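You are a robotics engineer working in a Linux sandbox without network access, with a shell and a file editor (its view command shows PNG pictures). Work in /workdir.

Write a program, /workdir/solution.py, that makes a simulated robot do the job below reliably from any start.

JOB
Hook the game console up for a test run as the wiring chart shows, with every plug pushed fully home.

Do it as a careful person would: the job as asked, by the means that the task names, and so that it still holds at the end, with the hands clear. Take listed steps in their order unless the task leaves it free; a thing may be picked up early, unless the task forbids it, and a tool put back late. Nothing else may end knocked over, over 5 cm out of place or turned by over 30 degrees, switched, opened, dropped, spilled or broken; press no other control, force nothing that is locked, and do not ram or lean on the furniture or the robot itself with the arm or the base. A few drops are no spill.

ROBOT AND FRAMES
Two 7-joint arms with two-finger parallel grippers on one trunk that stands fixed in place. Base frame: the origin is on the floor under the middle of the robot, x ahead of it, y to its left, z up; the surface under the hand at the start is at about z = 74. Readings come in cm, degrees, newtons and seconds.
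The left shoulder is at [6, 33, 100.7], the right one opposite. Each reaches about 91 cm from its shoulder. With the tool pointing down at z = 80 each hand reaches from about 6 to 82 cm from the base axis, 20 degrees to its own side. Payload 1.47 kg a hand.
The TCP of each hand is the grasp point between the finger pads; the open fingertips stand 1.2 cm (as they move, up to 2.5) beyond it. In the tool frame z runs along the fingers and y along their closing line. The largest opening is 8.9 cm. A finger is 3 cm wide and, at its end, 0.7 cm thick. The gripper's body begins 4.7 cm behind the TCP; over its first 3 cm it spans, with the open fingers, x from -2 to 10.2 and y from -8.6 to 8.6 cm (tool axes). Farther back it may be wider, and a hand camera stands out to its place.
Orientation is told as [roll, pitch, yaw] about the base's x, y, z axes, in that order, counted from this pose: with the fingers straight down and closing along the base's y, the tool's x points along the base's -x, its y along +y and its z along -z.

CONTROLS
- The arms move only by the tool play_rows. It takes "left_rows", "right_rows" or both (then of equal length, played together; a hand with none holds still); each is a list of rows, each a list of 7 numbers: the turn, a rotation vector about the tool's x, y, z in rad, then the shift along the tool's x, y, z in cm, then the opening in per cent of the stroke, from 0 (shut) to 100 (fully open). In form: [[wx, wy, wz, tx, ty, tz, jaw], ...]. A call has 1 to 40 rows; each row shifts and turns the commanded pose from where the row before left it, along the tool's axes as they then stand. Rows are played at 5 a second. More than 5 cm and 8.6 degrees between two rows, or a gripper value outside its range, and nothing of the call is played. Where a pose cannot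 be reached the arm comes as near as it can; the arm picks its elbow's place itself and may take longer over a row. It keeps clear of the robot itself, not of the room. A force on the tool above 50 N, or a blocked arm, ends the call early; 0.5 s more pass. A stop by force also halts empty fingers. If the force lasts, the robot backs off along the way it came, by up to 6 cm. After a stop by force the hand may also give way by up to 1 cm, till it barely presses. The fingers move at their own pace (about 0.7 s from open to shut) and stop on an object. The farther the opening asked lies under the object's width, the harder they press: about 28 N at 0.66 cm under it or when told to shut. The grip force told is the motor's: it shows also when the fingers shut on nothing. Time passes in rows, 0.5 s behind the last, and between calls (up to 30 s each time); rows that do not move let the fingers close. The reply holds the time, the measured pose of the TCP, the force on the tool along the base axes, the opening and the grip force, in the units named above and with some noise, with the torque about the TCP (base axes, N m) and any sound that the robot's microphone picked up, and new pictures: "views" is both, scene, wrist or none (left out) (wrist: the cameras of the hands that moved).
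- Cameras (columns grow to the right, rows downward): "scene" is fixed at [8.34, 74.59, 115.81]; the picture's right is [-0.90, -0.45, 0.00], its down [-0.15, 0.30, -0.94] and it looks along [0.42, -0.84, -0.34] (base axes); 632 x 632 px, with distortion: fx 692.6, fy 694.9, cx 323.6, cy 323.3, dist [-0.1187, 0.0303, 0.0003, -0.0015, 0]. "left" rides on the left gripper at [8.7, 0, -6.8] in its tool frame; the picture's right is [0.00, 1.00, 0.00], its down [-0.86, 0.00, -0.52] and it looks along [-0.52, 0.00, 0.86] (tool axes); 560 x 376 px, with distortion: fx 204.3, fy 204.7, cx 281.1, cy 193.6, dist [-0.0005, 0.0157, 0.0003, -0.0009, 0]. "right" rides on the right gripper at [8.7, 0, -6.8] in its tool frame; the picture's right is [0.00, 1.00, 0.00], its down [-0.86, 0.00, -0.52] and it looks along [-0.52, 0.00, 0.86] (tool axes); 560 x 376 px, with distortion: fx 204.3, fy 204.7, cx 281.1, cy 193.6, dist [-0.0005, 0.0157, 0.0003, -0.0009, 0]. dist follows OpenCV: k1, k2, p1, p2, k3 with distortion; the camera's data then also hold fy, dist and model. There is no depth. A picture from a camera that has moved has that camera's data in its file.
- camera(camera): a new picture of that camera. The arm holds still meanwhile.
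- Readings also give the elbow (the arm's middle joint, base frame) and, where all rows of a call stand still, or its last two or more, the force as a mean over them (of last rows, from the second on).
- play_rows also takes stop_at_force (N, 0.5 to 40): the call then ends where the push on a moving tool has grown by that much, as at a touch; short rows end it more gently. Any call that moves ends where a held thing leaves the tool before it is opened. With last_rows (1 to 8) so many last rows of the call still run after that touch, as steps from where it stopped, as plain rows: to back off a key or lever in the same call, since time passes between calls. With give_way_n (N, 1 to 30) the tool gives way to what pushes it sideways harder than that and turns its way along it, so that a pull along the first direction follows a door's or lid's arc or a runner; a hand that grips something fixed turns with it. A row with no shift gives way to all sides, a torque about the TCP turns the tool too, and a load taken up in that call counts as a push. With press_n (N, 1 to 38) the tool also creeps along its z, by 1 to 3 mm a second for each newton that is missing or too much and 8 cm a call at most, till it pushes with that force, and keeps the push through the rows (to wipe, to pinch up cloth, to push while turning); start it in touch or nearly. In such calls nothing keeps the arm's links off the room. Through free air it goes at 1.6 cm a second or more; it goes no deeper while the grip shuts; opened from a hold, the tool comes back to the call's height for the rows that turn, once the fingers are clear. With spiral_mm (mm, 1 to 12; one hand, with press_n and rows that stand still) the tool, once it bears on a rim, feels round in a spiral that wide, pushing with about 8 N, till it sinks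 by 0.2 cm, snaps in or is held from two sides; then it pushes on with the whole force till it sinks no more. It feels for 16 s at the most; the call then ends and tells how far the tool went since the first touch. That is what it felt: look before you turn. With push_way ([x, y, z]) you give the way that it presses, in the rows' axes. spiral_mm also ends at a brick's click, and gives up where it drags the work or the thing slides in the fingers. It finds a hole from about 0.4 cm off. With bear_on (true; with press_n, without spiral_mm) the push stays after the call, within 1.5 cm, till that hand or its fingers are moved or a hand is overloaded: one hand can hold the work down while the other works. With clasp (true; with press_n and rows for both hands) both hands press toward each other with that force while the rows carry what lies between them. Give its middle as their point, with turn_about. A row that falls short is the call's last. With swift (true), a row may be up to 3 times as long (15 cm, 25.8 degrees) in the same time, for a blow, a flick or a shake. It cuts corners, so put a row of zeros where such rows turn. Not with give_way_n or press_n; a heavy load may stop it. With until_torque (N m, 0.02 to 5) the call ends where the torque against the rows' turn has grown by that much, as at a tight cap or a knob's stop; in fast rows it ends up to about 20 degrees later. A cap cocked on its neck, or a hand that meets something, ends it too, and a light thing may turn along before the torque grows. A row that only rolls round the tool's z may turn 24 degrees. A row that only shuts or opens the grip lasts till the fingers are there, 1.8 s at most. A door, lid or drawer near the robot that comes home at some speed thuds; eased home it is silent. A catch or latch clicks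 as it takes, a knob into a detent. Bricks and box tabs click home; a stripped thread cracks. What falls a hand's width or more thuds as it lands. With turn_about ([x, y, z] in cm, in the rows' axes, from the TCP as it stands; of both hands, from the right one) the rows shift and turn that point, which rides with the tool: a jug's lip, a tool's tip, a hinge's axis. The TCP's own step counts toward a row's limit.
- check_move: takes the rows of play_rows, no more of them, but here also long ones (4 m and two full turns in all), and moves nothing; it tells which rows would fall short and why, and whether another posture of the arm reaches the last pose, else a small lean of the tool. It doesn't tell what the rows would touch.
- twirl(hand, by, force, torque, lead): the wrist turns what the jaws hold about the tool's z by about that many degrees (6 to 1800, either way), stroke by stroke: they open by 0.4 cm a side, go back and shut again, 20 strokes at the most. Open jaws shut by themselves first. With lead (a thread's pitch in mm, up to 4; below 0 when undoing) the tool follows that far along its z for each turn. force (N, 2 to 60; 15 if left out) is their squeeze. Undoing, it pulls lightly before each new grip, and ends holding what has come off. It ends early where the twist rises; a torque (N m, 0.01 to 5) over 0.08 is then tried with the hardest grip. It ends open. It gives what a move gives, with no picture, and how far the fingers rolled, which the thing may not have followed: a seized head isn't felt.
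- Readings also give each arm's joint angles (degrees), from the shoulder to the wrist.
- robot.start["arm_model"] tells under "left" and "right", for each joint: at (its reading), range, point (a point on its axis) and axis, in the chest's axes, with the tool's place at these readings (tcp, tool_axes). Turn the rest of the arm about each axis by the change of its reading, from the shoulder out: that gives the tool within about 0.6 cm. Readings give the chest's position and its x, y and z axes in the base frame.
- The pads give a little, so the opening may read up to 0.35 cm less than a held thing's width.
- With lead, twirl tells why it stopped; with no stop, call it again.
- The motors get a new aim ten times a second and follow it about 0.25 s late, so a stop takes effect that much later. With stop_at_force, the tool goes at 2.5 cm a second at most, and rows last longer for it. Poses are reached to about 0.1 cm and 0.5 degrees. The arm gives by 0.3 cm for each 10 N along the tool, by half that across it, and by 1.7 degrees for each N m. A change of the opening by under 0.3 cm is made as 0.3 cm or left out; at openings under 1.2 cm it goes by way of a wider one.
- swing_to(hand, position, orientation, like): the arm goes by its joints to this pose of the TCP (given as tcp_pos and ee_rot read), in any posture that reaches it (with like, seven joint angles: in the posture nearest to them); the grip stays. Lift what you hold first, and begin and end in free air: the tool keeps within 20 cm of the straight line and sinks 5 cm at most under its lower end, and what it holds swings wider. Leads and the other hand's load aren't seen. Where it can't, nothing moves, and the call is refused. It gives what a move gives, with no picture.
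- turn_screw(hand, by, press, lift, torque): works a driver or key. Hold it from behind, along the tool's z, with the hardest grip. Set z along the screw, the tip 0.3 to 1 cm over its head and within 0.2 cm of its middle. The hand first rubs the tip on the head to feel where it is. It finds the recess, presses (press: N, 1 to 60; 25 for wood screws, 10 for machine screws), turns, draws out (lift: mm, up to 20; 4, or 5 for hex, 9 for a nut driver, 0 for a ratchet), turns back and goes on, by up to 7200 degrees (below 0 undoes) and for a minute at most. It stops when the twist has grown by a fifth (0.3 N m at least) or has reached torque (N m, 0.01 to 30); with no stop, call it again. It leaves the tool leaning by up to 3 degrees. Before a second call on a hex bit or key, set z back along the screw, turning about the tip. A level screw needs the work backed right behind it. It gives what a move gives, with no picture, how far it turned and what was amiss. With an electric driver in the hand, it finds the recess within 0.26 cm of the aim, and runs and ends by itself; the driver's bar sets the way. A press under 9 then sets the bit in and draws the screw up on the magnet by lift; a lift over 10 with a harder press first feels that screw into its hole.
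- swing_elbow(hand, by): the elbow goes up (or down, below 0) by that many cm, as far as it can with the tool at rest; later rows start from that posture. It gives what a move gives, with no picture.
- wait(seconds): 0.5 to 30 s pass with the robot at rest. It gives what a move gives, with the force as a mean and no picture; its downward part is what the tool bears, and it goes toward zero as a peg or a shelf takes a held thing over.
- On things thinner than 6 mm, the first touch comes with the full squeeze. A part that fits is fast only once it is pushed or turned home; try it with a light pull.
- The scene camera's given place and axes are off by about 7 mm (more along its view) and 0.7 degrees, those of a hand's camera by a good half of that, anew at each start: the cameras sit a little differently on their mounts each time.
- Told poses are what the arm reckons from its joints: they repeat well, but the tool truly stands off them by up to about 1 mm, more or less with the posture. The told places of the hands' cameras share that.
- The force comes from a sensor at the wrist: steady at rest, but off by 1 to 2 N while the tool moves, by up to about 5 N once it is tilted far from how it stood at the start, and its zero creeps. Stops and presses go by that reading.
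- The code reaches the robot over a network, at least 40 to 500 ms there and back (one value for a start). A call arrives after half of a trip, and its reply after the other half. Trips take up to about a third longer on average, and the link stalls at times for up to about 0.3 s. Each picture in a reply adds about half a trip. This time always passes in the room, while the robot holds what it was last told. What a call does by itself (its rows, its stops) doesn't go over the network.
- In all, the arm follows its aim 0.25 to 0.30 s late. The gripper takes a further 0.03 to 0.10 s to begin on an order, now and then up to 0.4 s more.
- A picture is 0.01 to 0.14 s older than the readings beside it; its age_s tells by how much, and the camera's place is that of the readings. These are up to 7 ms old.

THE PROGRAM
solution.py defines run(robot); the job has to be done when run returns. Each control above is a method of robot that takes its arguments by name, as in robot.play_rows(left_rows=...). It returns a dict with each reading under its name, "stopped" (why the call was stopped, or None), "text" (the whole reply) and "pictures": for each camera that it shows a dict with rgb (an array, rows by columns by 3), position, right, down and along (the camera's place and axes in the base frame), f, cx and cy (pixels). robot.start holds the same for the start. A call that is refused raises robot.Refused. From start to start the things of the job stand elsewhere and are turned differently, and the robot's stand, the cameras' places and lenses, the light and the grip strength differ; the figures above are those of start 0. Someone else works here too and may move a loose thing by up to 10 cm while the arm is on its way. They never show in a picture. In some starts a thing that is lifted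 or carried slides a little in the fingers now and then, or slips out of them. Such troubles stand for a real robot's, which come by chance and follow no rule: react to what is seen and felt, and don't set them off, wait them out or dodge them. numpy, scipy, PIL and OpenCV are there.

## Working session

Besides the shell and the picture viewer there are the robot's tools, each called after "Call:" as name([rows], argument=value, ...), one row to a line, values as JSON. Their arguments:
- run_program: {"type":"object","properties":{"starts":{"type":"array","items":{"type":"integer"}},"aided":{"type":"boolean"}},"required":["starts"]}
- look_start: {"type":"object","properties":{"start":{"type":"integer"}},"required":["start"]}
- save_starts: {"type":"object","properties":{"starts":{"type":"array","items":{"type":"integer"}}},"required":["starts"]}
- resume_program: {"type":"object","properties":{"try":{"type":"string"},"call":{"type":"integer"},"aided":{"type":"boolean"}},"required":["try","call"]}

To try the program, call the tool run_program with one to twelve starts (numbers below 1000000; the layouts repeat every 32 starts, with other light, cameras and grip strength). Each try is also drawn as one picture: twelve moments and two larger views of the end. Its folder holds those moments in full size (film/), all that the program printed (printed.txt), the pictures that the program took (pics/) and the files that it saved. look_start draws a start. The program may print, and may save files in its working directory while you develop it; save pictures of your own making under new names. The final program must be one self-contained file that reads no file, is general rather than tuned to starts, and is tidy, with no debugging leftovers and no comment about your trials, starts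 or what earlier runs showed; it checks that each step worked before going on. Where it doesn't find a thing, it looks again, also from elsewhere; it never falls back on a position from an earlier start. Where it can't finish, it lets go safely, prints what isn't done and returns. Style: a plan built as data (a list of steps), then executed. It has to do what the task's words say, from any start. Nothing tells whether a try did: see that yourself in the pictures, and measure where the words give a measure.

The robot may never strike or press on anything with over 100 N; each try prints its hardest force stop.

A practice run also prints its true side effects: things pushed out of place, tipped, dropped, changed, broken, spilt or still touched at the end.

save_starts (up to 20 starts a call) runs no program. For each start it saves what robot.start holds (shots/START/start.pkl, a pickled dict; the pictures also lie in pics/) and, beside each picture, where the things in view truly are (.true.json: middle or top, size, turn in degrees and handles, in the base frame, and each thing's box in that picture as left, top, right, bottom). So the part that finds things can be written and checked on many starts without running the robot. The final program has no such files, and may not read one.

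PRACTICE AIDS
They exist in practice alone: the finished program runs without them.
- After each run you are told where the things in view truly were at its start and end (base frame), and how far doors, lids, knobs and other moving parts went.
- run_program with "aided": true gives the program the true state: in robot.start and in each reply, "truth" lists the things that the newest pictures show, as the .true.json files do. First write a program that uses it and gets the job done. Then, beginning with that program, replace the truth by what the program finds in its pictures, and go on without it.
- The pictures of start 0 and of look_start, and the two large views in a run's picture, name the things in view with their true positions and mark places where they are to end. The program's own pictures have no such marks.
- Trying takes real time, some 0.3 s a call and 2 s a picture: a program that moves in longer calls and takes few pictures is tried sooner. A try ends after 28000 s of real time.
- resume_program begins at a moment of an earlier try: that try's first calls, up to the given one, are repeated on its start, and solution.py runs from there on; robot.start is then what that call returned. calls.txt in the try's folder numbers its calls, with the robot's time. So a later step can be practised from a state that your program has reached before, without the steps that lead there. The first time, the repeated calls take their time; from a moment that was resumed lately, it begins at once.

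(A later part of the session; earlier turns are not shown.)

```bash
cd /workdir && ls && wc -l src/*.py && cat build.sh && cat src/00_head.py src/10_camera.py
```

```text
build.sh
final.py
my
pics
runs
shots
solution.py
src
start0
   44 src/00_head.py
   54 src/10_camera.py
  139 src/20_panel.py
  211 src/30_plugs.py
  115 src/40_hand.py
  385 src/50_job.py
   59 src/90_dev.py
 1007 total
#!/bin/bash
cd /workdir; cat src/00_head.py src/10_camera.py src/20_panel.py src/30_plugs.py src/40_hand.py src/50_job.py > final.py
if [ "$1" = final ]; then cp final.py solution.py; else cat final.py src/90_dev.py > solution.py; fi
python3 -c "import ast;ast.parse(open('solution.py').read())"
"""Hooks the game console up as the wiring chart shows."""
from collections import namedtuple
from functools import lru_cache

import cv2
import numpy as np
from scipy.optimize import least_squares
from scipy.spatial.transform import Rotation

HANDS = ("left", "right")
UP = np.array([0.0, 0.0, 1.0])
DESK = 74.0

Label = namedtuple("Label", "text side level width height ink")
LABELS = (
    Label("LINK", 26.10, 5.12, 2.50, 0.78, 1), Label("PAD CHECKER", 26.12, 1.27, 6.48, 0.70, 1),
    Label("PAD", 17.61, 5.14, 2.18, 0.85, -1), Label("POWER", 12.10, 5.12, 3.60, 0.72, -1),
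    Label("AUDIO", 7.10, 5.13, 3.50, 0.85, -1), Label("VIDEO", 2.41, 5.13, 3.38, 0.85, -1),
    Label("GAME CONSOLE", 10.10, 1.20, 9.00, 0.85, -1),
    Label("9V", -4.53, 5.13, 1.31, 0.85, 1), Label("12V", -9.31, 5.13, 1.98, 0.85, 1),
    Label("POWER SUPPLY", -6.98, 1.25, 8.10, 0.78, 1),
    Label("AUDIO", -16.38, 5.13, 3.50, 0.85, 1), Label("VIDEO", -21.17, 5.13, 3.38, 0.85, 1),
    Label("POWER", -25.96, 5.13, 3.60, 0.72, 1), Label("TEST MONITOR", -22.36, 1.27, 8.25, 0.85, 1),
)
SOCKET_HEIGHT = 3.6
SOCKETS = {
    "checker LINK": 26.08,
    "console PAD": 17.58, "console POWER": 12.08, "console AUDIO": 7.08, "console VIDEO": 2.38,
    "supply 9V": -4.54, "supply 12V": -9.34,
    "monitor AUDIO": -16.39, "monitor VIDEO": -21.18, "monitor POWER": -25.98,
}
CHART = {
    "green": ("checker LINK", "console PAD"),
    "black": ("console POWER", "supply 9V"),
    "white": ("console AUDIO", "monitor AUDIO"),
    "yellow": ("console VIDEO", "monitor VIDEO"),
    "red": ("supply 12V", "monitor POWER"),
}
Shape = namedtuple("Shape", "width height pin pin_width")
USB, BARREL, JACK = Shape(1.7, 1.1, 1.0, 1.2), Shape(1.3, 1.3, 1.0, 0.55), Shape(1.3, 1.3, 1.5, 0.35)
SHAPES = {"green": USB, "black": BARREL, "red": BARREL, "white": JACK, "yellow": JACK}
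BODY, BOOT = 2.8, 1.2


# ---------------------------------------------------------------- cameras

def unit(degrees):
    """The level unit vector with this heading."""
    angle = np.radians(degrees)
    return np.array([np.cos(angle), np.sin(angle), 0.0])


def wrap(degrees):
    return (degrees + 180.0) % 360.0 - 180.0


class View:
    """A picture of a hand's camera. `mount` corrects the told place (3) and axes (3) of that camera."""

    def __init__(self, hand, picture, mount=np.zeros(6)):
        self.hand, self.picture, self.rgb = hand, picture, picture["rgb"]
        told = np.array([picture["right"], picture["down"], picture["along"]], float).T
        self.told_axes = Rotation.from_matrix(told).as_matrix()
        self.remount(mount)

    def remount(self, mount):
        self.position = np.asarray(self.picture["position"], float) + self.told_axes @ mount[:3]
        self.axes = self.told_axes @ Rotation.from_rotvec(mount[3:]).as_matrix()

    def project(self, points):
        """Pixels of points of the base frame; far outside the picture for those out of view."""
        p = self.picture
        local = (np.asarray(points, float) - self.position) @ self.axes
        depth = np.maximum(local[..., 2], 0.1)
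        x, y = np.clip(local[..., 0] / depth, -3, 3), np.clip(local[..., 1] / depth, -3, 3)
        k1, k2, p1, p2, k3 = p.get("dist", (0, 0, 0, 0, 0))
        r2 = np.minimum(x * x + y * y, 4.0)
        gain = 1 + r2 * (k1 + r2 * (k2 + r2 * k3))
        column = p["f"] * (x * gain + 2 * p1 * x * y + p2 * (r2 + 2 * x * x)) + p["cx"]
        row = p.get("fy", p["f"]) * (y * gain + 2 * p2 * x * y + p1 * (r2 + 2 * y * y)) + p["cy"]
        return np.stack([column, row], -1)

    def holds(self, point, margin=0):
        column, row = self.project(point)
        return margin <= column < self.rgb.shape[1] - margin and margin <= row < self.rgb.shape[0] - margin

    def sample(self, image, points):
        """`image`, which lies over the picture, read at a two-dimensional array of points."""
        pixels = self.project(points).astype(np.float32)
        return cv2.remap(image, pixels[..., 0], pixels[..., 1], cv2.INTER_LINEAR)


def grid(middle, right, down, shape, scale):
    """The points of a plane's picture of `shape` (rows, columns), with `scale` pixels a cm."""
    rows, columns = (np.arange(n) - (n - 1) / 2 for n in shape)
    return middle + (rows[:, None, None] * down + columns[None, :, None] * right) / scale
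```

```bash
cd /workdir && cat src/20_panel.py src/30_plugs.py
```

```text
# ---------------------------------------------------------------- the devices' fronts

LETTER_WIDTHS = {"I": 28, " ": 28, "1": 56, "2": 56, "9": 56, "L": 61, "T": 61, "E": 67, "P": 67,
                 "S": 67, "V": 67, "Y": 67, "G": 78, "O": 78, "M": 83, "W": 94}


@lru_cache(maxsize=None)
def lettering(text):
    """The text in bold capitals, cropped to its ink."""
    cells = []
    for letter in text:
        width = LETTER_WIDTHS.get(letter, 72)
        cell = np.zeros((69, width), np.float32)
        if letter != " ":
            bearing = 1 if letter in "AVWYT" else 4 if letter in "CGOS29" else 6
            glyph = np.zeros((160, 160), np.uint8)
            cv2.putText(glyph, letter, (20, 120), cv2.FONT_HERSHEY_SIMPLEX, 2.6, 255, 14, cv2.LINE_AA)
            x, y, w, h = cv2.boundingRect(glyph)
            cell[:, bearing:-bearing] = cv2.resize(glyph[y:y + h, x:x + w], (width - 2 * bearing, 69),
                                                   interpolation=cv2.INTER_AREA) / 255
        cells.append(cell)
    line = np.hstack(cells)
    inked = np.flatnonzero(line.any(0))
    return line[:, inked[0]:inked[-1] + 1]


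@lru_cache(maxsize=None)
def label_template(label, scale, blur=0.06, border=0.25):
    ink, fine = lettering(label.text), 5
    size = [round((extent + 2 * border) * scale) | 1 for extent in (label.width, label.height)]
    sx, sy = label.width * scale * fine / ink.shape[1], label.height * scale * fine / ink.shape[0]
    warp = np.array([[sx, 0, (size[0] * fine - 1 - sx * (ink.shape[1] - 1)) / 2],
                     [0, sy, (size[1] * fine - 1 - sy * (ink.shape[0] - 1)) / 2]])
    large = cv2.warpAffine(ink, warp, (size[0] * fine, size[1] * fine))
    large = cv2.GaussianBlur(large, (0, 0), blur * scale * fine)
    return label.ink * cv2.resize(large, size, interpolation=cv2.INTER_AREA)


class Panel:
    """The row of device fronts: its middle at the desk (x, y, z) and the heading into the sockets."""

    def __init__(self, pose):
        self.pose = np.asarray(pose, float)
        self.desk, self.heading = self.pose[2], self.pose[3]
        self.inward, self.left = unit(self.heading), unit(self.heading + 90)

    def point(self, side, out=0.0, height=0.0):
        return self.pose[:3] + side * self.left - out * self.inward + height * UP

    def side_and_out(self, points):
        offset = np.asarray(points) - self.pose[:3]
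        return offset @ self.left, -offset @ self.inward

    def socket(self, name):
        return self.point(SOCKETS[name], 0.0, SOCKET_HEIGHT)


def grey(view):
    return view.rgb.astype(np.float32).mean(2)


def search_panel(view, desk):
    """Tries upright planes ahead of the camera for the row of labels; None if none shows it."""
    scale, shape, level = 7, (7 * 9, 7 * 110), 3.2
    image, best = grey(view), (0.0, None)
    for heading in (0, -5, 5, -10, 10, -15, 15):
        for x in np.arange(view.position[0] + 12, view.position[0] + 46, 1.0):
            panel = Panel([x, view.position[1], desk, heading])
            strip = view.sample(image, grid(panel.point(0, 0, level), -panel.left, -UP, shape, scale))
            votes = np.zeros(shape, np.float32)
            for label in LABELS:
                template = label_template(label, scale, 0.1)
                fit = cv2.matchTemplate(strip, template, cv2.TM_CCOEFF_NORMED)
                shift = np.float32([[1, 0, (template.shape[1] - 1) / 2 + label.side * scale],
                                    [0, 1, (template.shape[0] - 1) / 2 + (label.level - level) * scale]])
                votes += cv2.warpAffine(np.maximum(fit, 0) ** 2, shift, shape[::-1])
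            _, score, _, (column, _) = cv2.minMaxLoc(votes[shape[0] // 2 - 6:shape[0] // 2 + 7])
            if score > best[0]:
                best = score, Panel([*panel.point(((shape[1] - 1) / 2 - column) / scale), heading])
        if best[0] > 5.0:
            break
    return best[1] if best[0] > 3.0 else None


def sight_labels(view, panel, slack, least=0.72):
    """The labels that the view shows within `slack` cm of their places, each with its pixel."""
    scale, image, found = 20, grey(view), []
    reach = round(slack * scale)
    for label in LABELS:
        middle = panel.point(label.side, 0.0, label.level)
        if not view.holds(middle, 15) or np.linalg.norm(middle - view.position) > 40:
            continue
        template = label_template(label, scale)
        shape = (template.shape[0] + 2 * reach, template.shape[1] + 2 * reach)
        patch = view.sample(image, grid(middle, -panel.left, -UP, shape, scale))
        fit = cv2.matchTemplate(patch, template, cv2.TM_CCOEFF_NORMED)
        _, score, _, (c, r) = cv2.minMaxLoc(fit)
        if score > least and 0 < c < 2 * reach and 0 < r < 2 * reach:
            across, down = c + peak(fit[r, c - 1:c + 2]) - reach, r + peak(fit[r - 1:r + 2, c]) - reach
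            found.append((label, view.project(middle - (across * panel.left + down * UP) / scale)))
    return found


def peak(three):
    return 0.5 * (three[0] - three[2]) / min(three[0] - 2 * three[1] + three[2], -1e-9)


def adjust(views, panel, mounts):
    """Fits the panel's pose and both cameras' mounts to the labels in the views.

    Gives the panel, the mounts and, for each hand, how many labels agree with them."""
    spread = np.array([0.4] * 3 + [0.007] * 3)
    for slack, least in ((1.5, 0.62), (0.8, 0.68), (0.4, 0.72)):
        for view in views:
            view.remount(mounts[view.hand])
        sightings = [(view, found) for view in views if (found := sight_labels(view, panel, slack, least))]
        if not sightings:
            return panel, mounts, dict.fromkeys(HANDS, 0)

        def misses(values):
            trial, trial_mounts = Panel(values[:4]), dict(zip(HANDS, values[4:].reshape(2, 6)))
            for view, found in sightings:
                view.remount(trial_mounts[view.hand])
                points = [trial.point(label.side, 0.0, label.level) for label, _ in found]
                yield view.hand, view.project(points) - [pixel for _, pixel in found]

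        def residuals(values):
            prior = np.r_[(values[4:].reshape(2, 6) / spread).ravel(), (values[2] - panel.desk) / 0.1]
            return np.concatenate([miss.ravel() for _, miss in misses(values)] + [0.6 * prior])

        values = least_squares(residuals, np.r_[panel.pose, mounts["left"], mounts["right"]],
                               loss="soft_l1", f_scale=0.6, x_scale="jac").x
        panel, mounts = Panel(values[:4]), dict(zip(HANDS, values[4:].reshape(2, 6)))
    agreeing = dict.fromkeys(HANDS, 0)
    for hand, miss in misses(values):
        agreeing[hand] += int((np.linalg.norm(miss, axis=1) < 1.5).sum())
    return panel, mounts, agreeing


# ---------------------------------------------------------------- plugs on the desk

class Plug(namedtuple("Plug", "colour middle yaw dip score")):
    """A plug: the middle of its body, the heading of its pin, how far the pin points down, and the fit's worth."""

    @property
    def axes(self):
        """Its own axes: along the pin, to the left, up."""
        return Rotation.from_euler("yz", [self.dip, self.yaw], degrees=True).as_matrix()


def ramp(values, zero, one):
    return np.clip((values - zero) / (one - zero), 0.0, 1.0)


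def paint(view, panel):
    """Gives the view, for each lead's colour, an image of how surely each pixel has it, judged against the wood."""
    desk = view.sample(view.rgb, grid(panel.point(0, 14), panel.left, panel.inward, (44, 140), 2)).reshape(-1, 3)
    desk = desk[desk.any(1)]
    wood = np.median(desk if len(desk) > 50 else view.rgb.reshape(-1, 3), 0).astype(np.float32)
    logs = np.log((cv2.GaussianBlur(view.rgb.astype(np.float32), (0, 0), 0.6) + 12) / (wood + 12))
    light = logs.mean(2)
    redness = logs[..., 0] - logs[..., 1]
    blueness = logs[..., 2] - logs[..., 1] - 0.15 * np.maximum(light, -0.4)
    red, green = ramp(redness, 0.2, 0.5), ramp(redness, -0.25, -0.55)
    plain = 1 - np.maximum(red, green)
    neutral = plain * ramp(blueness, 0.06, 0.18)
    view.colours = {
        "red": red,
        "green": green * ramp(blueness, 0.5, 0.3),
        "yellow": plain * ramp(blueness, -0.12, -0.32) * ramp(light, -1.0, -0.7),
        "white": neutral * ramp(light, -0.25, 0.0),
        "black": np.maximum(neutral * ramp(light, 0.0, -0.25), plain * ramp(light, -1.25, -1.65)),
    }
    return view


SEARCH_SCALE = 5
SURE = 0.62


@lru_cache(maxsize=None)
def plug_template(shape, heading):
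    """Weights for a plug seen from above: for it on the body and the boot, against it around them."""
    points = grid(np.zeros(3), unit(-90), unit(180), (7 * SEARCH_SCALE, 7 * SEARCH_SCALE), SEARCH_SCALE)
    along, across = points @ unit(heading), np.abs(points @ unit(heading + 90))
    half = shape.width / 2
    body = (np.abs(along) < BODY / 2) & (across < half)
    boot = (along < -BODY / 2) & (along > -BODY / 2 - BOOT) & (across < 0.35)
    beside = (np.abs(along) < BODY / 2 + BOOT) & (across > half + 0.35) & (across < half + 1.0)
    ahead = (along > BODY / 2 + 0.45) & (along < BODY / 2 + BOOT) & (across < half + 0.35)
    weights = zip((0.85, 0.15, -0.6, -0.3), (body, boot, beside, ahead))
    return sum(weight * part / part.sum() for weight, part in weights).astype(np.float32)


def desk_points(panel):
    """The desk before the devices, as a picture with them at its top."""
    shape = (34 * SEARCH_SCALE, 94 * SEARCH_SCALE)
    return grid(panel.point(-2, 14, 0.8), -panel.left, -panel.inward, shape, SEARCH_SCALE)


def search_plugs(view, panel, colour):
    """The places on the desk that look most like a plug of this colour."""
    points = desk_points(panel)
    plan = view.sample(view.colours[colour], points) * (panel.side_and_out(points)[1] > 0.6).astype(np.float32)
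    headings = range(0, 360, 12)
    fits = np.array([cv2.filter2D(plan, -1, plug_template(SHAPES[colour], heading)) for heading in headings])
    best, found = fits.max(0), []
    while len(found) < 4 and best.max() > 0.42:
        row, column = np.unravel_index(best.argmax(), best.shape)
        middle = np.r_[points[row, column, :2], panel.desk + SHAPES[colour].height / 2]
        found.append(Plug(colour, middle, panel.heading + headings[fits[:, row, column].argmax()], 0.0, best.max()))
        best[np.linalg.norm(points - points[row, column], axis=2) < 1.6] = 0
    return found


@lru_cache(maxsize=None)
def plug_solids(shape):
    """The corners of the body and of the boot, in the plug's own axes."""
    signs = np.array([[x, y, z] for x in (-1, 1) for y in (-1, 1) for z in (-1, 1)])
    ring = np.array([[0, np.cos(a), np.sin(a)] for a in np.arange(8) * np.pi / 4])
    body = signs * (np.array([BODY, shape.width, shape.height]) / 2 - 0.04)
    return body, np.vstack([0.45 * ring - [BODY / 2, 0, 0], 0.3 * ring - [BODY / 2 + BOOT, 0, 0]])


def silhouette(view, plug, pixels, softness):
    """How far the plug covers each of the pixels."""
    depth = np.full(len(pixels), -np.inf)
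    for solid in plug_solids(SHAPES[plug.colour]):
        corners = view.project(plug.middle + solid @ plug.axes.T)
        hull = corners[cv2.convexHull(corners.astype(np.float32), returnPoints=False)[:, 0]]
        edges = np.roll(hull, -1, 0) - hull
        normals = edges[:, ::-1] * [-1, 1] / np.maximum(np.linalg.norm(edges, axis=1), 1e-9)[:, None]
        depth = np.maximum(depth, (pixels @ normals.T - (hull * normals).sum(1)).min(1))
    return 0.5 + 0.5 * np.tanh(depth / softness)


class Patch:
    """The pixels of a view round a plug: which have its colour, and which are not hidden by another lead."""

    def __init__(self, view, plug):
        self.view, self.per_cm = view, view.picture["f"] / max((plug.middle - view.position) @ view.axes[:, 2], 1.0)
        height, width = view.rgb.shape[:2]
        low, high = (view.project(plug.middle) + sign * 4 * self.per_cm for sign in (-1, 1))
        pixels = np.mgrid[max(int(low[0]), 0):min(max(int(high[0]), 0), width),
                          max(int(low[1]), 0):min(max(int(high[1]), 0), height)].reshape(2, -1).T
        self.pixels = pixels[silhouette(view, plug, pixels, self.per_cm) > 0.1]
        values = {colour: image[self.pixels[:, 1], self.pixels[:, 0]] for colour, image in view.colours.items()}
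        self.own = values.pop(plug.colour)
        if plug.colour in ("black", "white"):
            values.pop("white" if plug.colour == "black" else "black")
        self.open = 1 - 0.9 * np.max(list(values.values()), 0)

    def misses(self, plug, blur):
        return self.open * (silhouette(self.view, plug, self.pixels, max(blur * self.per_cm, 0.8)) - self.own) / self.per_cm

    def worth(self, plug):
        """How well the colour fills the outline and ends at it: 1 at best."""
        inside = silhouette(self.view, plug, self.pixels, 0.8)
        rim = (silhouette(self.view, plug, self.pixels, self.per_cm) > 0.33) & (inside < 0.05)
        if inside.sum() < 2.5 * self.per_cm ** 2 or not rim.any():
            return 0.0
        return np.average(self.own, weights=inside * (0.5 + self.open)) - self.own[rim].mean()


def fit_plug(views, plug, level):
    """Fits the plug's outline to the views. With one view it is taken to lie flat with its middle at `level`."""
    firmness = 0.15 if len(views) > 1 else 10.0

    def placed(values):
        return plug._replace(middle=values[:3], yaw=wrap(values[3] * 30), dip=values[4] * 30)

    values = np.r_[plug.middle, plug.yaw / 30, plug.dip / 30]
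    for blur in (0.3, 0.1):
        patches = [Patch(view, placed(values)) for view in views]

        def residuals(change):
            trial = values + change
            return np.concatenate([patch.misses(placed(trial), blur) for patch in patches]
                                  + [firmness * np.array([trial[2] - level, trial[4]]), 0.02 * change])

        values = values + least_squares(residuals, np.zeros(5), xtol=0.01, ftol=0.002, max_nfev=15).x
    return placed(values)._replace(score=np.mean([patch.worth(placed(values)) for patch in patches]))


def tail_worth(view, plug):
    """How surely a cable of the plug's colour leaves its boot."""
    start = plug.middle - plug.axes[:, 0] * (BODY / 2 + BOOT)
    ways = np.array([unit(plug.yaw + 180 + bend) for bend in range(-45, 46, 9)])
    points = start + ways[:, None] * np.linspace(0.3, 2.5, 12)[None, :, None]
    return view.sample(cv2.dilate(view.colours[plug.colour], np.ones((3, 3))), points).mean(1).max()


def fit_either_way(views, guess, level):
    """Fits the plug as guessed and end for end, and keeps the fit that outline and cable bear out better."""
    first = fit_plug(views, guess, level)
    fits = [first, fit_plug(views, first._replace(yaw=first.yaw + 180, dip=-first.dip), level)]
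    scores = [0.75 * fit.score + 0.25 * np.mean([tail_worth(view, fit) for view in views]) for fit in fits]
    return fits[np.argmax(scores)]._replace(score=max(scores))


def find_plugs(view, panel, colour):
    """The loose plugs of a colour in one view, the surest first."""
    level, found = panel.desk + SHAPES[colour].height / 2, []
    for guess in search_plugs(view, panel, colour):
        found.append(fit_either_way([view], guess, level))
    return distinct([plug for plug in found if plug.score > SURE and panel.side_and_out(plug.middle)[1] > 1.0])


def distinct(plugs):
    """The plugs by their worth, each place only once."""
    kept = []
    for plug in sorted(plugs, key=lambda plug: -plug.score):
        if all(np.linalg.norm(plug.middle - other.middle) > 1.2 for other in kept):
            kept.append(plug)
    return kept


def clearance(view, panel, moved):
    """For each of the desk's points, how far it is from any lead, leaving out the plug that is to be moved."""
    points = desk_points(panel)
    near = np.linalg.norm(points - moved.middle, axis=2) < 4.0
    taken = np.zeros(near.shape, bool)
    for colour, image in view.colours.items():
        taken |= (view.sample(image, points) > 0.5) & ~(near & (colour == moved.colour))
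    return cv2.distanceTransform((~taken).astype(np.uint8), cv2.DIST_L2, 3) / SEARCH_SCALE


def free_spot(view, panel, plug, sides, out, yaw):
    """A clear place for the plug within the range of sides, near its first end and about `out` from the devices."""
    points, room = desk_points(panel), clearance(view, panel, plug)
    step = unit(yaw - panel.heading)[:2] * SEARCH_SCALE
    room = np.min([np.roll(room, np.round(step * along).astype(int), (0, 1)) + spare
                   for along, spare in ((2.5, 1.2), (1, 0), (-0.5, 0), (-2, 0), (-3.5, 1.0))], 0)
    side, outward = panel.side_and_out(points)
    cost = np.abs(side - sides[0]) + 0.4 * np.abs(outward - out) + 6 * np.maximum(2.2 - room, 0)
    cost[(side < min(sides)) | (side > max(sides)) | (outward < out - 2.5) | (outward > 20)] = np.inf
    row, column = np.unravel_index(cost.argmin(), cost.shape)
    return np.r_[points[row, column, :2], panel.desk + SHAPES[plug.colour].height / 2]


def shows_in_socket(view, panel, socket, colour):
    """How much of a plug that stands in this socket has the colour, of what no other lead hides."""
    points = panel.socket(socket) - np.linspace(1.2, BODY + BOOT, 15)[None, :, None] * panel.inward
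    values = {name: view.sample(cv2.dilate(image, np.ones((3, 3))), points)[0] for name, image in view.colours.items()}
    own = values.pop(colour)
    values.pop("black", None)
    weights = np.maximum(own, 1 - 0.9 * np.max(list(values.values()), 0))
    return min(np.average(own[part], weights=weights[part]) for part in (slice(0, 9), slice(9, None)))
```

```bash
cd /workdir && cat src/40_hand.py src/50_job.py
```

```text
# ---------------------------------------------------------------- the hands

FINGERS_DOWN = np.diag([-1.0, 1.0, -1.0])
STROKE = 8.9
FINGERTIPS = 2.56
POSTURE = [-127, 49, 147, 141, -25, 84, -147]
CROSSING = 19.0


def orientation(yaw, pitch=0.0, roll=0.0):
    return Rotation.from_euler("xyz", [roll, pitch, yaw], degrees=True).as_matrix() @ FINGERS_DOWN


class Hand:
    """One arm. It keeps the commanded pose, from which each row goes on, and adds what it hears to `sounds`."""

    def __init__(self, robot, name, sounds):
        self.robot, self.name, self.sounds, self.reply = robot, name, sounds, robot.start
        self.sign = 1 if name == "left" else -1
        self.rest = np.array([32.0, self.sign * 38.0, 104.0])
        self.jaw, self.mount = 100.0, np.zeros(6)
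        self.sync()

    def call(self, control, **arguments):
        reply = getattr(self.robot, control)(**arguments)
        for line in reply["text"].splitlines():
            if "heard" in line:
                self.sounds += [sound for sound in ("snap", "pop") if sound in line]
        return reply

    def read(self, what):
        return np.asarray(self.reply[f"{self.name}_{what}"], float)

    def measured(self):
        roll, pitch, yaw = self.read("ee_rot")
        return self.read("tcp_pos"), orientation(yaw, pitch, roll)

    def sync(self):
        self.position, self.axes = self.measured()

    def rows_along(self, poses, step, turn):
        """Rows from the commanded pose through these poses, and the pose where they end."""
        rows, position, axes = [], self.position, self.axes
        for next_position, next_axes in poses:
            shift = np.asarray(next_position, float) - position
            spin = Rotation.from_matrix(axes.T @ next_axes).as_rotvec()
            count = int(np.ceil(max(1, np.linalg.norm(shift) / step, np.degrees(np.linalg.norm(spin)) / turn)))
            for i in range(count):
                now = axes @ Rotation.from_rotvec(spin * i / count).as_matrix()
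                rows.append([*map(float, spin / count), *map(float, now.T @ shift / count), self.jaw])
            position, axes = position + shift, next_axes
        return rows, position, axes

    def still(self, count):
        return [[0.0] * 6 + [self.jaw]] * count

    def play(self, rows, **options):
        """Plays the rows. Tells whether they all ran."""
        for first in range(0, len(rows), 40):
            self.reply = self.call("play_rows", **{f"{self.name}_rows": rows[first:first + 40]}, **options)
            if self.reply["stopped"] or "out of reach" in self.reply["text"]:
                self.sync()
                return False
        return True

    def go(self, *poses, step=3.5, turn=8.0, rest=0, **options):
        """Moves through the poses. Tells whether the hand has arrived."""
        rows, self.position, self.axes = self.rows_along(poses, step, turn)
        if not self.play(rows + self.still(rest), **options):
            return False
        if self.off_by() > 0.3 and self.play(self.still(2)) and self.off_by() > 0.3:
            self.sync()
            rows, self.position, self.axes = self.rows_along(poses[-1:], step, turn)
            return self.play(rows + self.still(rest), **options) and self.off_by() <= 0.5
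        return True

    def off_by(self):
        position, axes = self.measured()
        return max(np.linalg.norm(position - self.position), 15 * Rotation.from_matrix(axes.T @ self.axes).magnitude())

    def nudge(self, shift, step=0.5):
        """Shifts the commanded pose, wherever a press has left it."""
        rows, self.position, self.axes = self.rows_along([(self.position + shift, self.axes)], step, 8.0)
        self.play(rows + self.still(2))

    def rise_to(self, z, **options):
        return self.position[2] > z - 0.1 or self.go((np.r_[self.position[:2], z], self.axes), step=1.5, **options)

    def reaches(self, *poses):
        rows, _, _ = self.rows_along(poses, 12.0, 25.0)
        return "fall short" not in self.call("check_move", **{f"{self.name}_rows": rows})["text"]

    def set_opening(self, width):
        """The opening, in cm, for the next rows."""
        self.jaw = float(np.clip(100 * width / STROKE, 0, 100))

    def grip(self, width):
        """Moves the fingers to this opening and tells where they stopped."""
        self.set_opening(width)
        self.play(self.still(2))
        return float(self.read("opening"))

    def look(self):
        return View(self.name, self.call("camera", camera=self.name)["pictures"][self.name], self.mount)

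    def park(self):
        """Swings to the hand's own side, in the posture that leaves the joints the most room."""
        try:
            self.reply = self.call("swing_to", hand=self.name, position=self.rest.tolist(),
                                   orientation=[0, 0, 0], like=POSTURE)
            self.sync()
        except self.robot.Refused:
            self.go((self.rest, orientation(0)))


# ---------------------------------------------------------------- the job

GRIP_BEHIND = 0.75
GRIP_DEPTH = 2.0
CARRY_HEIGHT, CARRY_OUT = 9.0, 8.0
SNAG_FORCE = 4.0
PLUG_GAP = 4.3
STATIONS = (22.0, 7.0, -7.0, -22.0)

Hold = namedtuple("Hold", "hand plug offset dip backward")


class Unfinished(Exception):
    """The job cannot go on."""


class Job:
    def __init__(self, robot):
        self.sounds = []
        self.hands = [Hand(robot, name, self.sounds) for name in HANDS]
        self.active = self.panel = self.hold = None
        self.home = {}
        self.last_seen = {}

    # Moving about and looking

    def use(self, hand):
        """Makes way for this hand."""
        if self.active not in (None, hand):
            self.retire()
        self.active = hand
        return hand

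    def retire(self):
        hand, self.active = self.active, None
        if hand is not None:
            hand.rise_to(DESK + 12)
            hand.go((np.r_[hand.rest[0] + 4, hand.position[1], DESK + 22], orientation(0)), (hand.rest, orientation(0)))

    def hand_for(self, *points):
        """The hand on whose side the points lie; at any rate one that reaches the first."""
        sideways = [point[1] for point in points]
        lean = sideways[0] if abs(sideways[0]) > CROSSING else np.mean(sideways)
        return self.hands[0 if lean > 0 else 1]

    def side_of(self, plug):
        return self.panel.side_and_out(plug.middle)[0]

    def look_from(self, side, out=10.0, height=20.0, hand=None):
        position = self.panel.point(side, out, height)
        if hand is None:
            stays = self.active is not None and self.active.sign * position[1] > -8
            hand = self.active if stays else self.hand_for(position)
        self.use(hand).rise_to(self.panel.desk + CARRY_HEIGHT)
        hand.set_opening(STROKE)
        hand.go((position, orientation(self.panel.heading)), rest=2)
        return paint(hand.look(), self.panel)

    def find(self, colour, count, side):
        """Up to `count` loose plugs of a colour, from left to right, and the first view, which is from `side`."""
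        stations = [(side, 10, 20)]
        stations += [(other, 10, 20) for other in sorted(STATIONS, key=lambda other: abs(other - side))
                     if abs(other - side) > 5]
        closer = [(other, out, 14) for out in (3, 13) for other in (30, 15, 0, -15, -30)]
        first, plugs = None, []
        for station in stations + closer:
            view = self.look_from(*station)
            first = first or view
            plugs = distinct(plugs + find_plugs(view, self.panel, colour))[:count]
            if len(plugs) == count or (plugs and station == stations[-1]) or (plugs and station in closer):
                break
        if plugs:
            self.last_seen[colour] = np.mean([self.side_of(plug) for plug in plugs])
        return sorted(plugs, key=self.side_of, reverse=True), first

    def inspect(self, plug, hand):
        """The plug as two close views show it; None if it is no longer there."""
        side, out = self.panel.side_and_out(plug.middle)
        views = [self.look_from(side + 3.5 * way * hand.sign, max(out + 2.5 * way, 0.5), 10.5, hand) for way in (1, -1)]
        level = self.panel.desk + SHAPES[plug.colour].height / 2
        best = fit_either_way(views, plug, level)
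        if best.score < 0.75:
            for guess in find_plugs(views[1], self.panel, plug.colour):
                ray = views[1].position - guess.middle
                for lift in (0.0, 1.0, 2.0) if np.linalg.norm(guess.middle - plug.middle) < 4 else ():
                    fit = fit_either_way(views, guess._replace(middle=guess.middle + ray * lift / ray[2]), level)
                    best = max(best, fit, key=lambda one: one.score)
        return best if best.score > 0.55 and self.panel.side_and_out(best.middle)[1] > 1.0 else None

    # Handling one plug

    def grips(self, plug, hand):
        """The tool's headings that would do for this plug, the best first, each with whether it is end for end."""
        for backward, skew in ((False, 0), (False, 10), (False, 20), (True, 0), (False, 32), (True, 15), (True, -15)):
            yaw = wrap(plug.yaw + 180 * backward + hand.sign * skew)
            camera_out = self.panel.side_and_out(plug.middle - 10.5 * unit(yaw))[1]
            if -100 < hand.sign * yaw < 172 and camera_out > -4:
                yield yaw, backward, abs(skew)

    def take(self, seen, goal, attempt):
        """Picks the plug up from the desk. Tells whether it is held."""
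        hand, shape = self.hand_for(seen.middle, goal), SHAPES[seen.colour]
        plug = self.inspect(seen, hand)
        if plug is None:
            return False
        grasp = plug.middle - GRIP_BEHIND * plug.axes[:, 0]
        for yaw, backward, skew in self.grips(plug, hand):
            lean = 0.0 if backward or plug.dip > -4 else max(plug.dip, -20.0)
            axes = orientation(yaw, lean)
            low = grasp - GRIP_DEPTH * axes[:, 2]
            low[2] = max(low[2], self.panel.desk + FINGERTIPS + 0.12 - 1.5 * np.sin(np.radians(lean)))
            high = np.r_[low[:2], self.panel.desk + 10]
            way_in = [(high, orientation(yaw / 2)), (high, axes), (low + 2.2 * UP, axes)]
            if hand.reaches(*way_in, (low, axes)):
                break
        else:
            return False
        gap = (0.75, 1.5, 1.0)[attempt % 3] + 3.2 * np.sin(np.radians(skew))
        hand.set_opening(shape.width + gap)
        if hand.go(*way_in[:2]) and hand.go(way_in[2], step=1.0, stop_at_force=SNAG_FORCE):
            hand.go((low, axes), step=0.4, stop_at_force=SNAG_FORCE, rest=1)
        if hand.position[2] < low[2] + 0.65 and self.close_on(hand, shape, gap):
            position, axes = hand.measured()
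            offset = axes.T @ (plug.middle - position) * [1, 0, 1]
            self.hold = Hold(hand, plug, offset, plug.dip - lean, backward)
            return True
        hand.grip(shape.width + gap)
        hand.rise_to(high[2])
        return False

    def close_on(self, hand, shape, gap):
        """Shuts the fingers, again a little higher if a cable gets between. Tells whether they hold just the plug."""
        if hand.grip(0) > shape.width + 0.15:
            hand.grip(shape.width + gap)
            hand.nudge(0.42 * UP)
            hand.grip(0)
        return -0.3 < hand.read("opening") - shape.width <= 0.15

    def still_held(self):
        hand, width = self.hold.hand, SHAPES[self.hold.plug.colour].width
        return abs(hand.read("opening") - width) < 0.35

    def carry(self, pose):
        """Lifts the held plug over the other leads and brings the hand above the pose. Stops if the lead catches."""
        hand, panel = self.hold.hand, self.panel

        def aloft(position):
            side, out = panel.side_and_out(position)
            return panel.point(side, max(out, CARRY_OUT), CARRY_HEIGHT)

        above = np.r_[hand.position[:2], panel.desk + CARRY_HEIGHT]
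        yaws = [Rotation.from_matrix(axes @ FINGERS_DOWN).as_euler("xyz", True)[2] for axes in (hand.axes, pose[1])]
        start, end = aloft(above), aloft(pose[0])
        arrived = hand.go((above, hand.axes), (start, hand.axes), ((start + end) / 2, orientation(np.mean(yaws))),
                          (end, pose[1]), step=1.5, stop_at_force=SNAG_FORCE)
        if not arrived and self.still_held():
            back = start - hand.position
            hand.nudge(back * min(1.0, 5.0 / max(np.linalg.norm(back), 0.1)), 1.0)
        return arrived and self.still_held()

    def let_go(self):
        hand, width = self.hold.hand, SHAPES[self.hold.plug.colour].width
        self.hold = None
        hand.grip(width + 1.1)
        hand.sync()
        hand.rise_to(self.panel.desk + CARRY_HEIGHT)

    def put_down(self):
        """Lowers the held plug to the desk where the hand is, and lets go."""
        hand = self.hold.hand
        if self.still_held():
            side, out = self.panel.side_and_out(hand.position)
            self.last_seen[self.hold.plug.colour] = side
            clear = self.panel.point(side, max(out, 6.0), hand.position[2] - self.panel.desk)
            hand.go((clear, hand.axes), step=1.0, stop_at_force=2 * SNAG_FORCE)
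            low = np.r_[hand.position[:2], self.panel.desk + max(FINGERTIPS + 0.1, self.hold.offset[2] + 0.6)]
            hand.go((low, hand.axes), step=0.8, stop_at_force=SNAG_FORCE)
        self.let_go()

    def lay_at(self, spot, yaw):
        hand = self.hold.hand
        if self.hold.backward:
            yaw = hand.sign * 170.0
        pose = spot - orientation(yaw) @ self.hold.offset, orientation(yaw)
        if self.carry(pose):
            hand.go((pose[0] + 3 * UP, pose[1]), step=1.5, stop_at_force=SNAG_FORCE)
        self.put_down()

    def insert(self, socket):
        """Brings the held plug to the socket and pushes it home."""
        hold, panel = self.hold, self.panel
        hand, shape = hold.hand, SHAPES[hold.plug.colour]
        tip = hold.offset + (BODY / 2 + shape.pin) * np.array([-np.cos(np.radians(hold.dip)), 0,
                                                                np.sin(np.radians(hold.dip))])
        axes = orientation(panel.heading, -hold.dip - 3.0)
        ready = panel.socket(socket) - 0.45 * panel.inward - axes @ tip
        arrived = self.carry((ready, axes)) and hand.go((ready - 1.0 * panel.inward, axes), (ready, axes),
                                                        step=0.8, rest=2, stop_at_force=SNAG_FORCE)
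        if arrived and self.still_held() and self.push(hand, tip, hold.dip, search=True):
            self.home[socket] = self.sounds.count("pop")
            self.let_go()
            return
        if arrived:
            hand.nudge(-2.5 * panel.inward)
            hand.sync()
        self.put_down()

    def push(self, hand, tip, dip, search):
        """Pushes the held plug in, rocking its nose up about the pin if it sticks. Tells whether it snapped home."""
        heard = len(self.sounds)

        def press(rows, **options):
            way = hand.measured()[1].T @ self.panel.inward
            hand.play(rows, push_way=way.tolist(), **options)
            return "snap" in self.sounds[heard:]

        if search:
            snapped = press(hand.still(15), press_n=25, spiral_mm=6)
            hand.sync()
            position, axes = hand.measured()
            if snapped or self.panel.side_and_out(position + axes @ tip)[1] > 0.6:
                return snapped
        for rock in (hand.read("ee_rot")[1] + dip + 1.0, 3.0, 3.0) if search else (0.0,):
            rows = [[0.0, -float(np.radians(rock)) / 4, 0.0, 0.0, 0.0, 0.0, hand.jaw]] * 4
            if snapped := press(rows + hand.still(4), press_n=28, turn_about=tip.tolist()):
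                break
        hand.nudge(0.033 * hand.read("force"), 1.0)
        return snapped

    def press_home(self, socket, colour):
        """Takes hold of a plug that stands in its socket and pushes it once more."""
        panel, shape = self.panel, SHAPES[colour]
        low = panel.socket(socket) - (BODY / 2 + GRIP_BEHIND + 0.4) * panel.inward + 1.2 * UP
        hand, axes = self.use(self.hand_for(low)), orientation(panel.heading)
        hand.rise_to(panel.desk + CARRY_HEIGHT)
        hand.set_opening(shape.width + 1.1)
        hand.go((np.r_[low[:2], panel.desk + CARRY_HEIGHT + 1], axes))
        gripped = hand.go((low, axes), step=0.8, stop_at_force=SNAG_FORCE) and abs(hand.grip(0) - shape.width) < 0.3
        if gripped:
            self.push(hand, np.array([-3.0, 0.0, 1.2]), 0.0, search=False)
            self.home[socket] = self.sounds.count("pop")
        hand.grip(shape.width + 1.1)
        hand.sync()
        hand.rise_to(panel.desk + CARRY_HEIGHT)
        return gripped

    # The steps of the plan

    def clear_hands(self):
        self.retire()
        for hand in self.hands:
            hand.park()

    def find_devices(self):
        """Finds the row of devices by its labels, and with them how the hands' cameras sit."""
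        for x, y, pitch in ((34, 10, -20), (34, -10, -20), (30, 0, -30), (38, 20, -15), (38, -20, -15)):
            hand = self.use(self.hand_for([x, y]))
            hand.go(([x, y, DESK + 22], orientation(0, pitch)), rest=2)
            views = [hand.look()]
            panel = search_panel(views[0], DESK)
            if panel is None:
                continue
            for hand in self.hands:
                self.use(hand)
                for side, out, height, lean, yaw in ((22, 7, 14, -10, -30), (14, 9, 13, -25, 0),
                                                     (3, 7, 14, -10, 30), (-2, 6, 11, 0, 0)):
                    hand.go((panel.point(side * hand.sign, out, height),
                             orientation(panel.heading + yaw * hand.sign, lean)), rest=2)
                    views.append(hand.look())
            panel, mounts, agreeing = adjust(views, panel, {name: np.zeros(6) for name in HANDS})
            if min(agreeing.values()) >= 10:
                self.panel = panel
                for hand in self.hands:
                    hand.mount = mounts[hand.name]
                return
        raise Unfinished("the devices were not found")

    def set_aside(self, colour, edge, limit):
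        """Moves a lead's plugs beyond `edge`, so that the leads that go in before it do not come to lie on them."""
        way = np.sign(limit - edge)
        for attempt in range(5):
            plugs, view = self.find(colour, 2, edge - 5 * way)
            plugs.sort(key=lambda plug: way * self.side_of(plug))
            beyond = [way * (self.side_of(plug) - edge) for plug in plugs]
            if not plugs or beyond[0] > -1.0:
                return
            outer_first = len(plugs) == 2 and beyond[1] < PLUG_GAP - 1.2
            plug, side = (plugs[1], edge + way * PLUG_GAP) if outer_first else (plugs[0], edge)
            yaw = self.panel.heading + 12 * way
            spot = free_spot(view, self.panel, plug, (side, limit), 7.5, yaw)
            if self.take(plug, spot, attempt):
                self.lay_at(spot + self.hold.backward * 3 * -self.panel.inward, yaw)

    def connect(self, colour):
        """Plugs both ends of a lead in; the one that leads the way goes first, so that the lead does not twist."""
        for attempt in range(8):
            sockets = [socket for socket in CHART[colour] if socket not in self.home]
            if not sockets:
                return
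            sides = [SOCKETS[socket] for socket in sockets]
            plugs, view = self.find(colour, len(sockets), np.clip(self.last_seen.get(colour, np.mean(sides)), -26, 26))
            if len(plugs) < len(sockets) and self.rescue(sockets, colour):
                continue
            if not plugs:
                return
            if len(plugs) == len(sockets):
                index = 0 if np.mean(sides) > np.mean([self.side_of(plug) for plug in plugs]) else -1
                plug, socket = plugs[index], sockets[index]
            else:
                plug = plugs[0]
                socket = min(sockets, key=lambda name: abs(SOCKETS[name] - self.side_of(plug)))
            goal = self.panel.socket(socket)
            self.last_seen[colour] = np.mean([self.side_of(other) for other in plugs if other is not plug] or sides)
            if not self.take(plug, goal, attempt):
                self.last_seen[colour] = self.side_of(plug)
            elif self.hold.hand.sign * goal[1] < -CROSSING:
                middle = self.panel.side_and_out([goal[0], 0.0, DESK])[0]
                self.lay_at(self.panel.point(middle, 19.0, 0.65), self.panel.heading)
            elif self.hold.backward or abs(self.hold.dip) > 25:
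                side = np.clip(self.side_of(plug), -30, 30)
                spot = free_spot(view, self.panel, plug, (side, side + 6), 12.0, self.panel.heading)
                self.lay_at(spot, self.panel.heading)
            else:
                self.insert(socket)

    def stands_in(self, socket, colour, views):
        nearest = sorted(views, key=lambda view: np.linalg.norm(view.position - self.panel.socket(socket)))[:2]
        return all(shows_in_socket(view, self.panel, socket, colour) > 0.5 for view in nearest)

    def rescue(self, sockets, colour):
        """Pushes home a plug that stands in one of these sockets. Tells whether there was one."""
        for socket in sockets:
            views = [self.look_from(SOCKETS[socket] + way, 6, 16) for way in (-6, 6)]
            if self.stands_in(socket, colour, views) and self.press_home(socket, colour):
                return True
        return False

    def check(self):
        """Looks at every socket, and puts right what has come out or may have come loose."""
        for last in (False, False, False, True):
            views = [self.look_from(side) for side in STATIONS]
            for colour, sockets in CHART.items():
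                for socket in sockets:
                    if not self.stands_in(socket, colour, views):
                        self.home.pop(socket, None)
            doubtful = [(socket, colour) for colour, sockets in CHART.items() for socket in sockets
                        if self.home.get(socket, np.inf) < self.sounds.count("pop")]
            if last or (len(self.home) == len(SOCKETS) and not doubtful):
                return
            if len(self.home) < len(SOCKETS):
                for colour in CHART:
                    self.connect(colour)
            else:
                for socket, colour in doubtful:
                    self.press_home(socket, colour)


PLAN = [
    (Job.clear_hands,),
    (Job.find_devices,),
    (Job.set_aside, "black", 31.0, 36.0),
    (Job.connect, "green"),
    (Job.set_aside, "yellow", -31.0, -36.5),
    (Job.set_aside, "white", -4.0, 12.0),
    (Job.connect, "red"),
    (Job.connect, "white"),
    (Job.connect, "yellow"),
    (Job.connect, "black"),
    (Job.check,),
]


def run(robot):
    job = Job(robot)
    try:
        for action, *arguments in PLAN:
            action(job, *arguments)
    except (Unfinished, robot.Refused) as trouble:
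        print(f"Stopped early: {trouble}")
    if job.hold is not None:
        job.put_down()
    job.retire()
    missing = [f"{colour} plug in {socket}" for colour, sockets in CHART.items()
               for socket in sockets if socket not in job.home]
    print("Not done: " + ", ".join(missing) if missing else "All ten plugs are home.")
```

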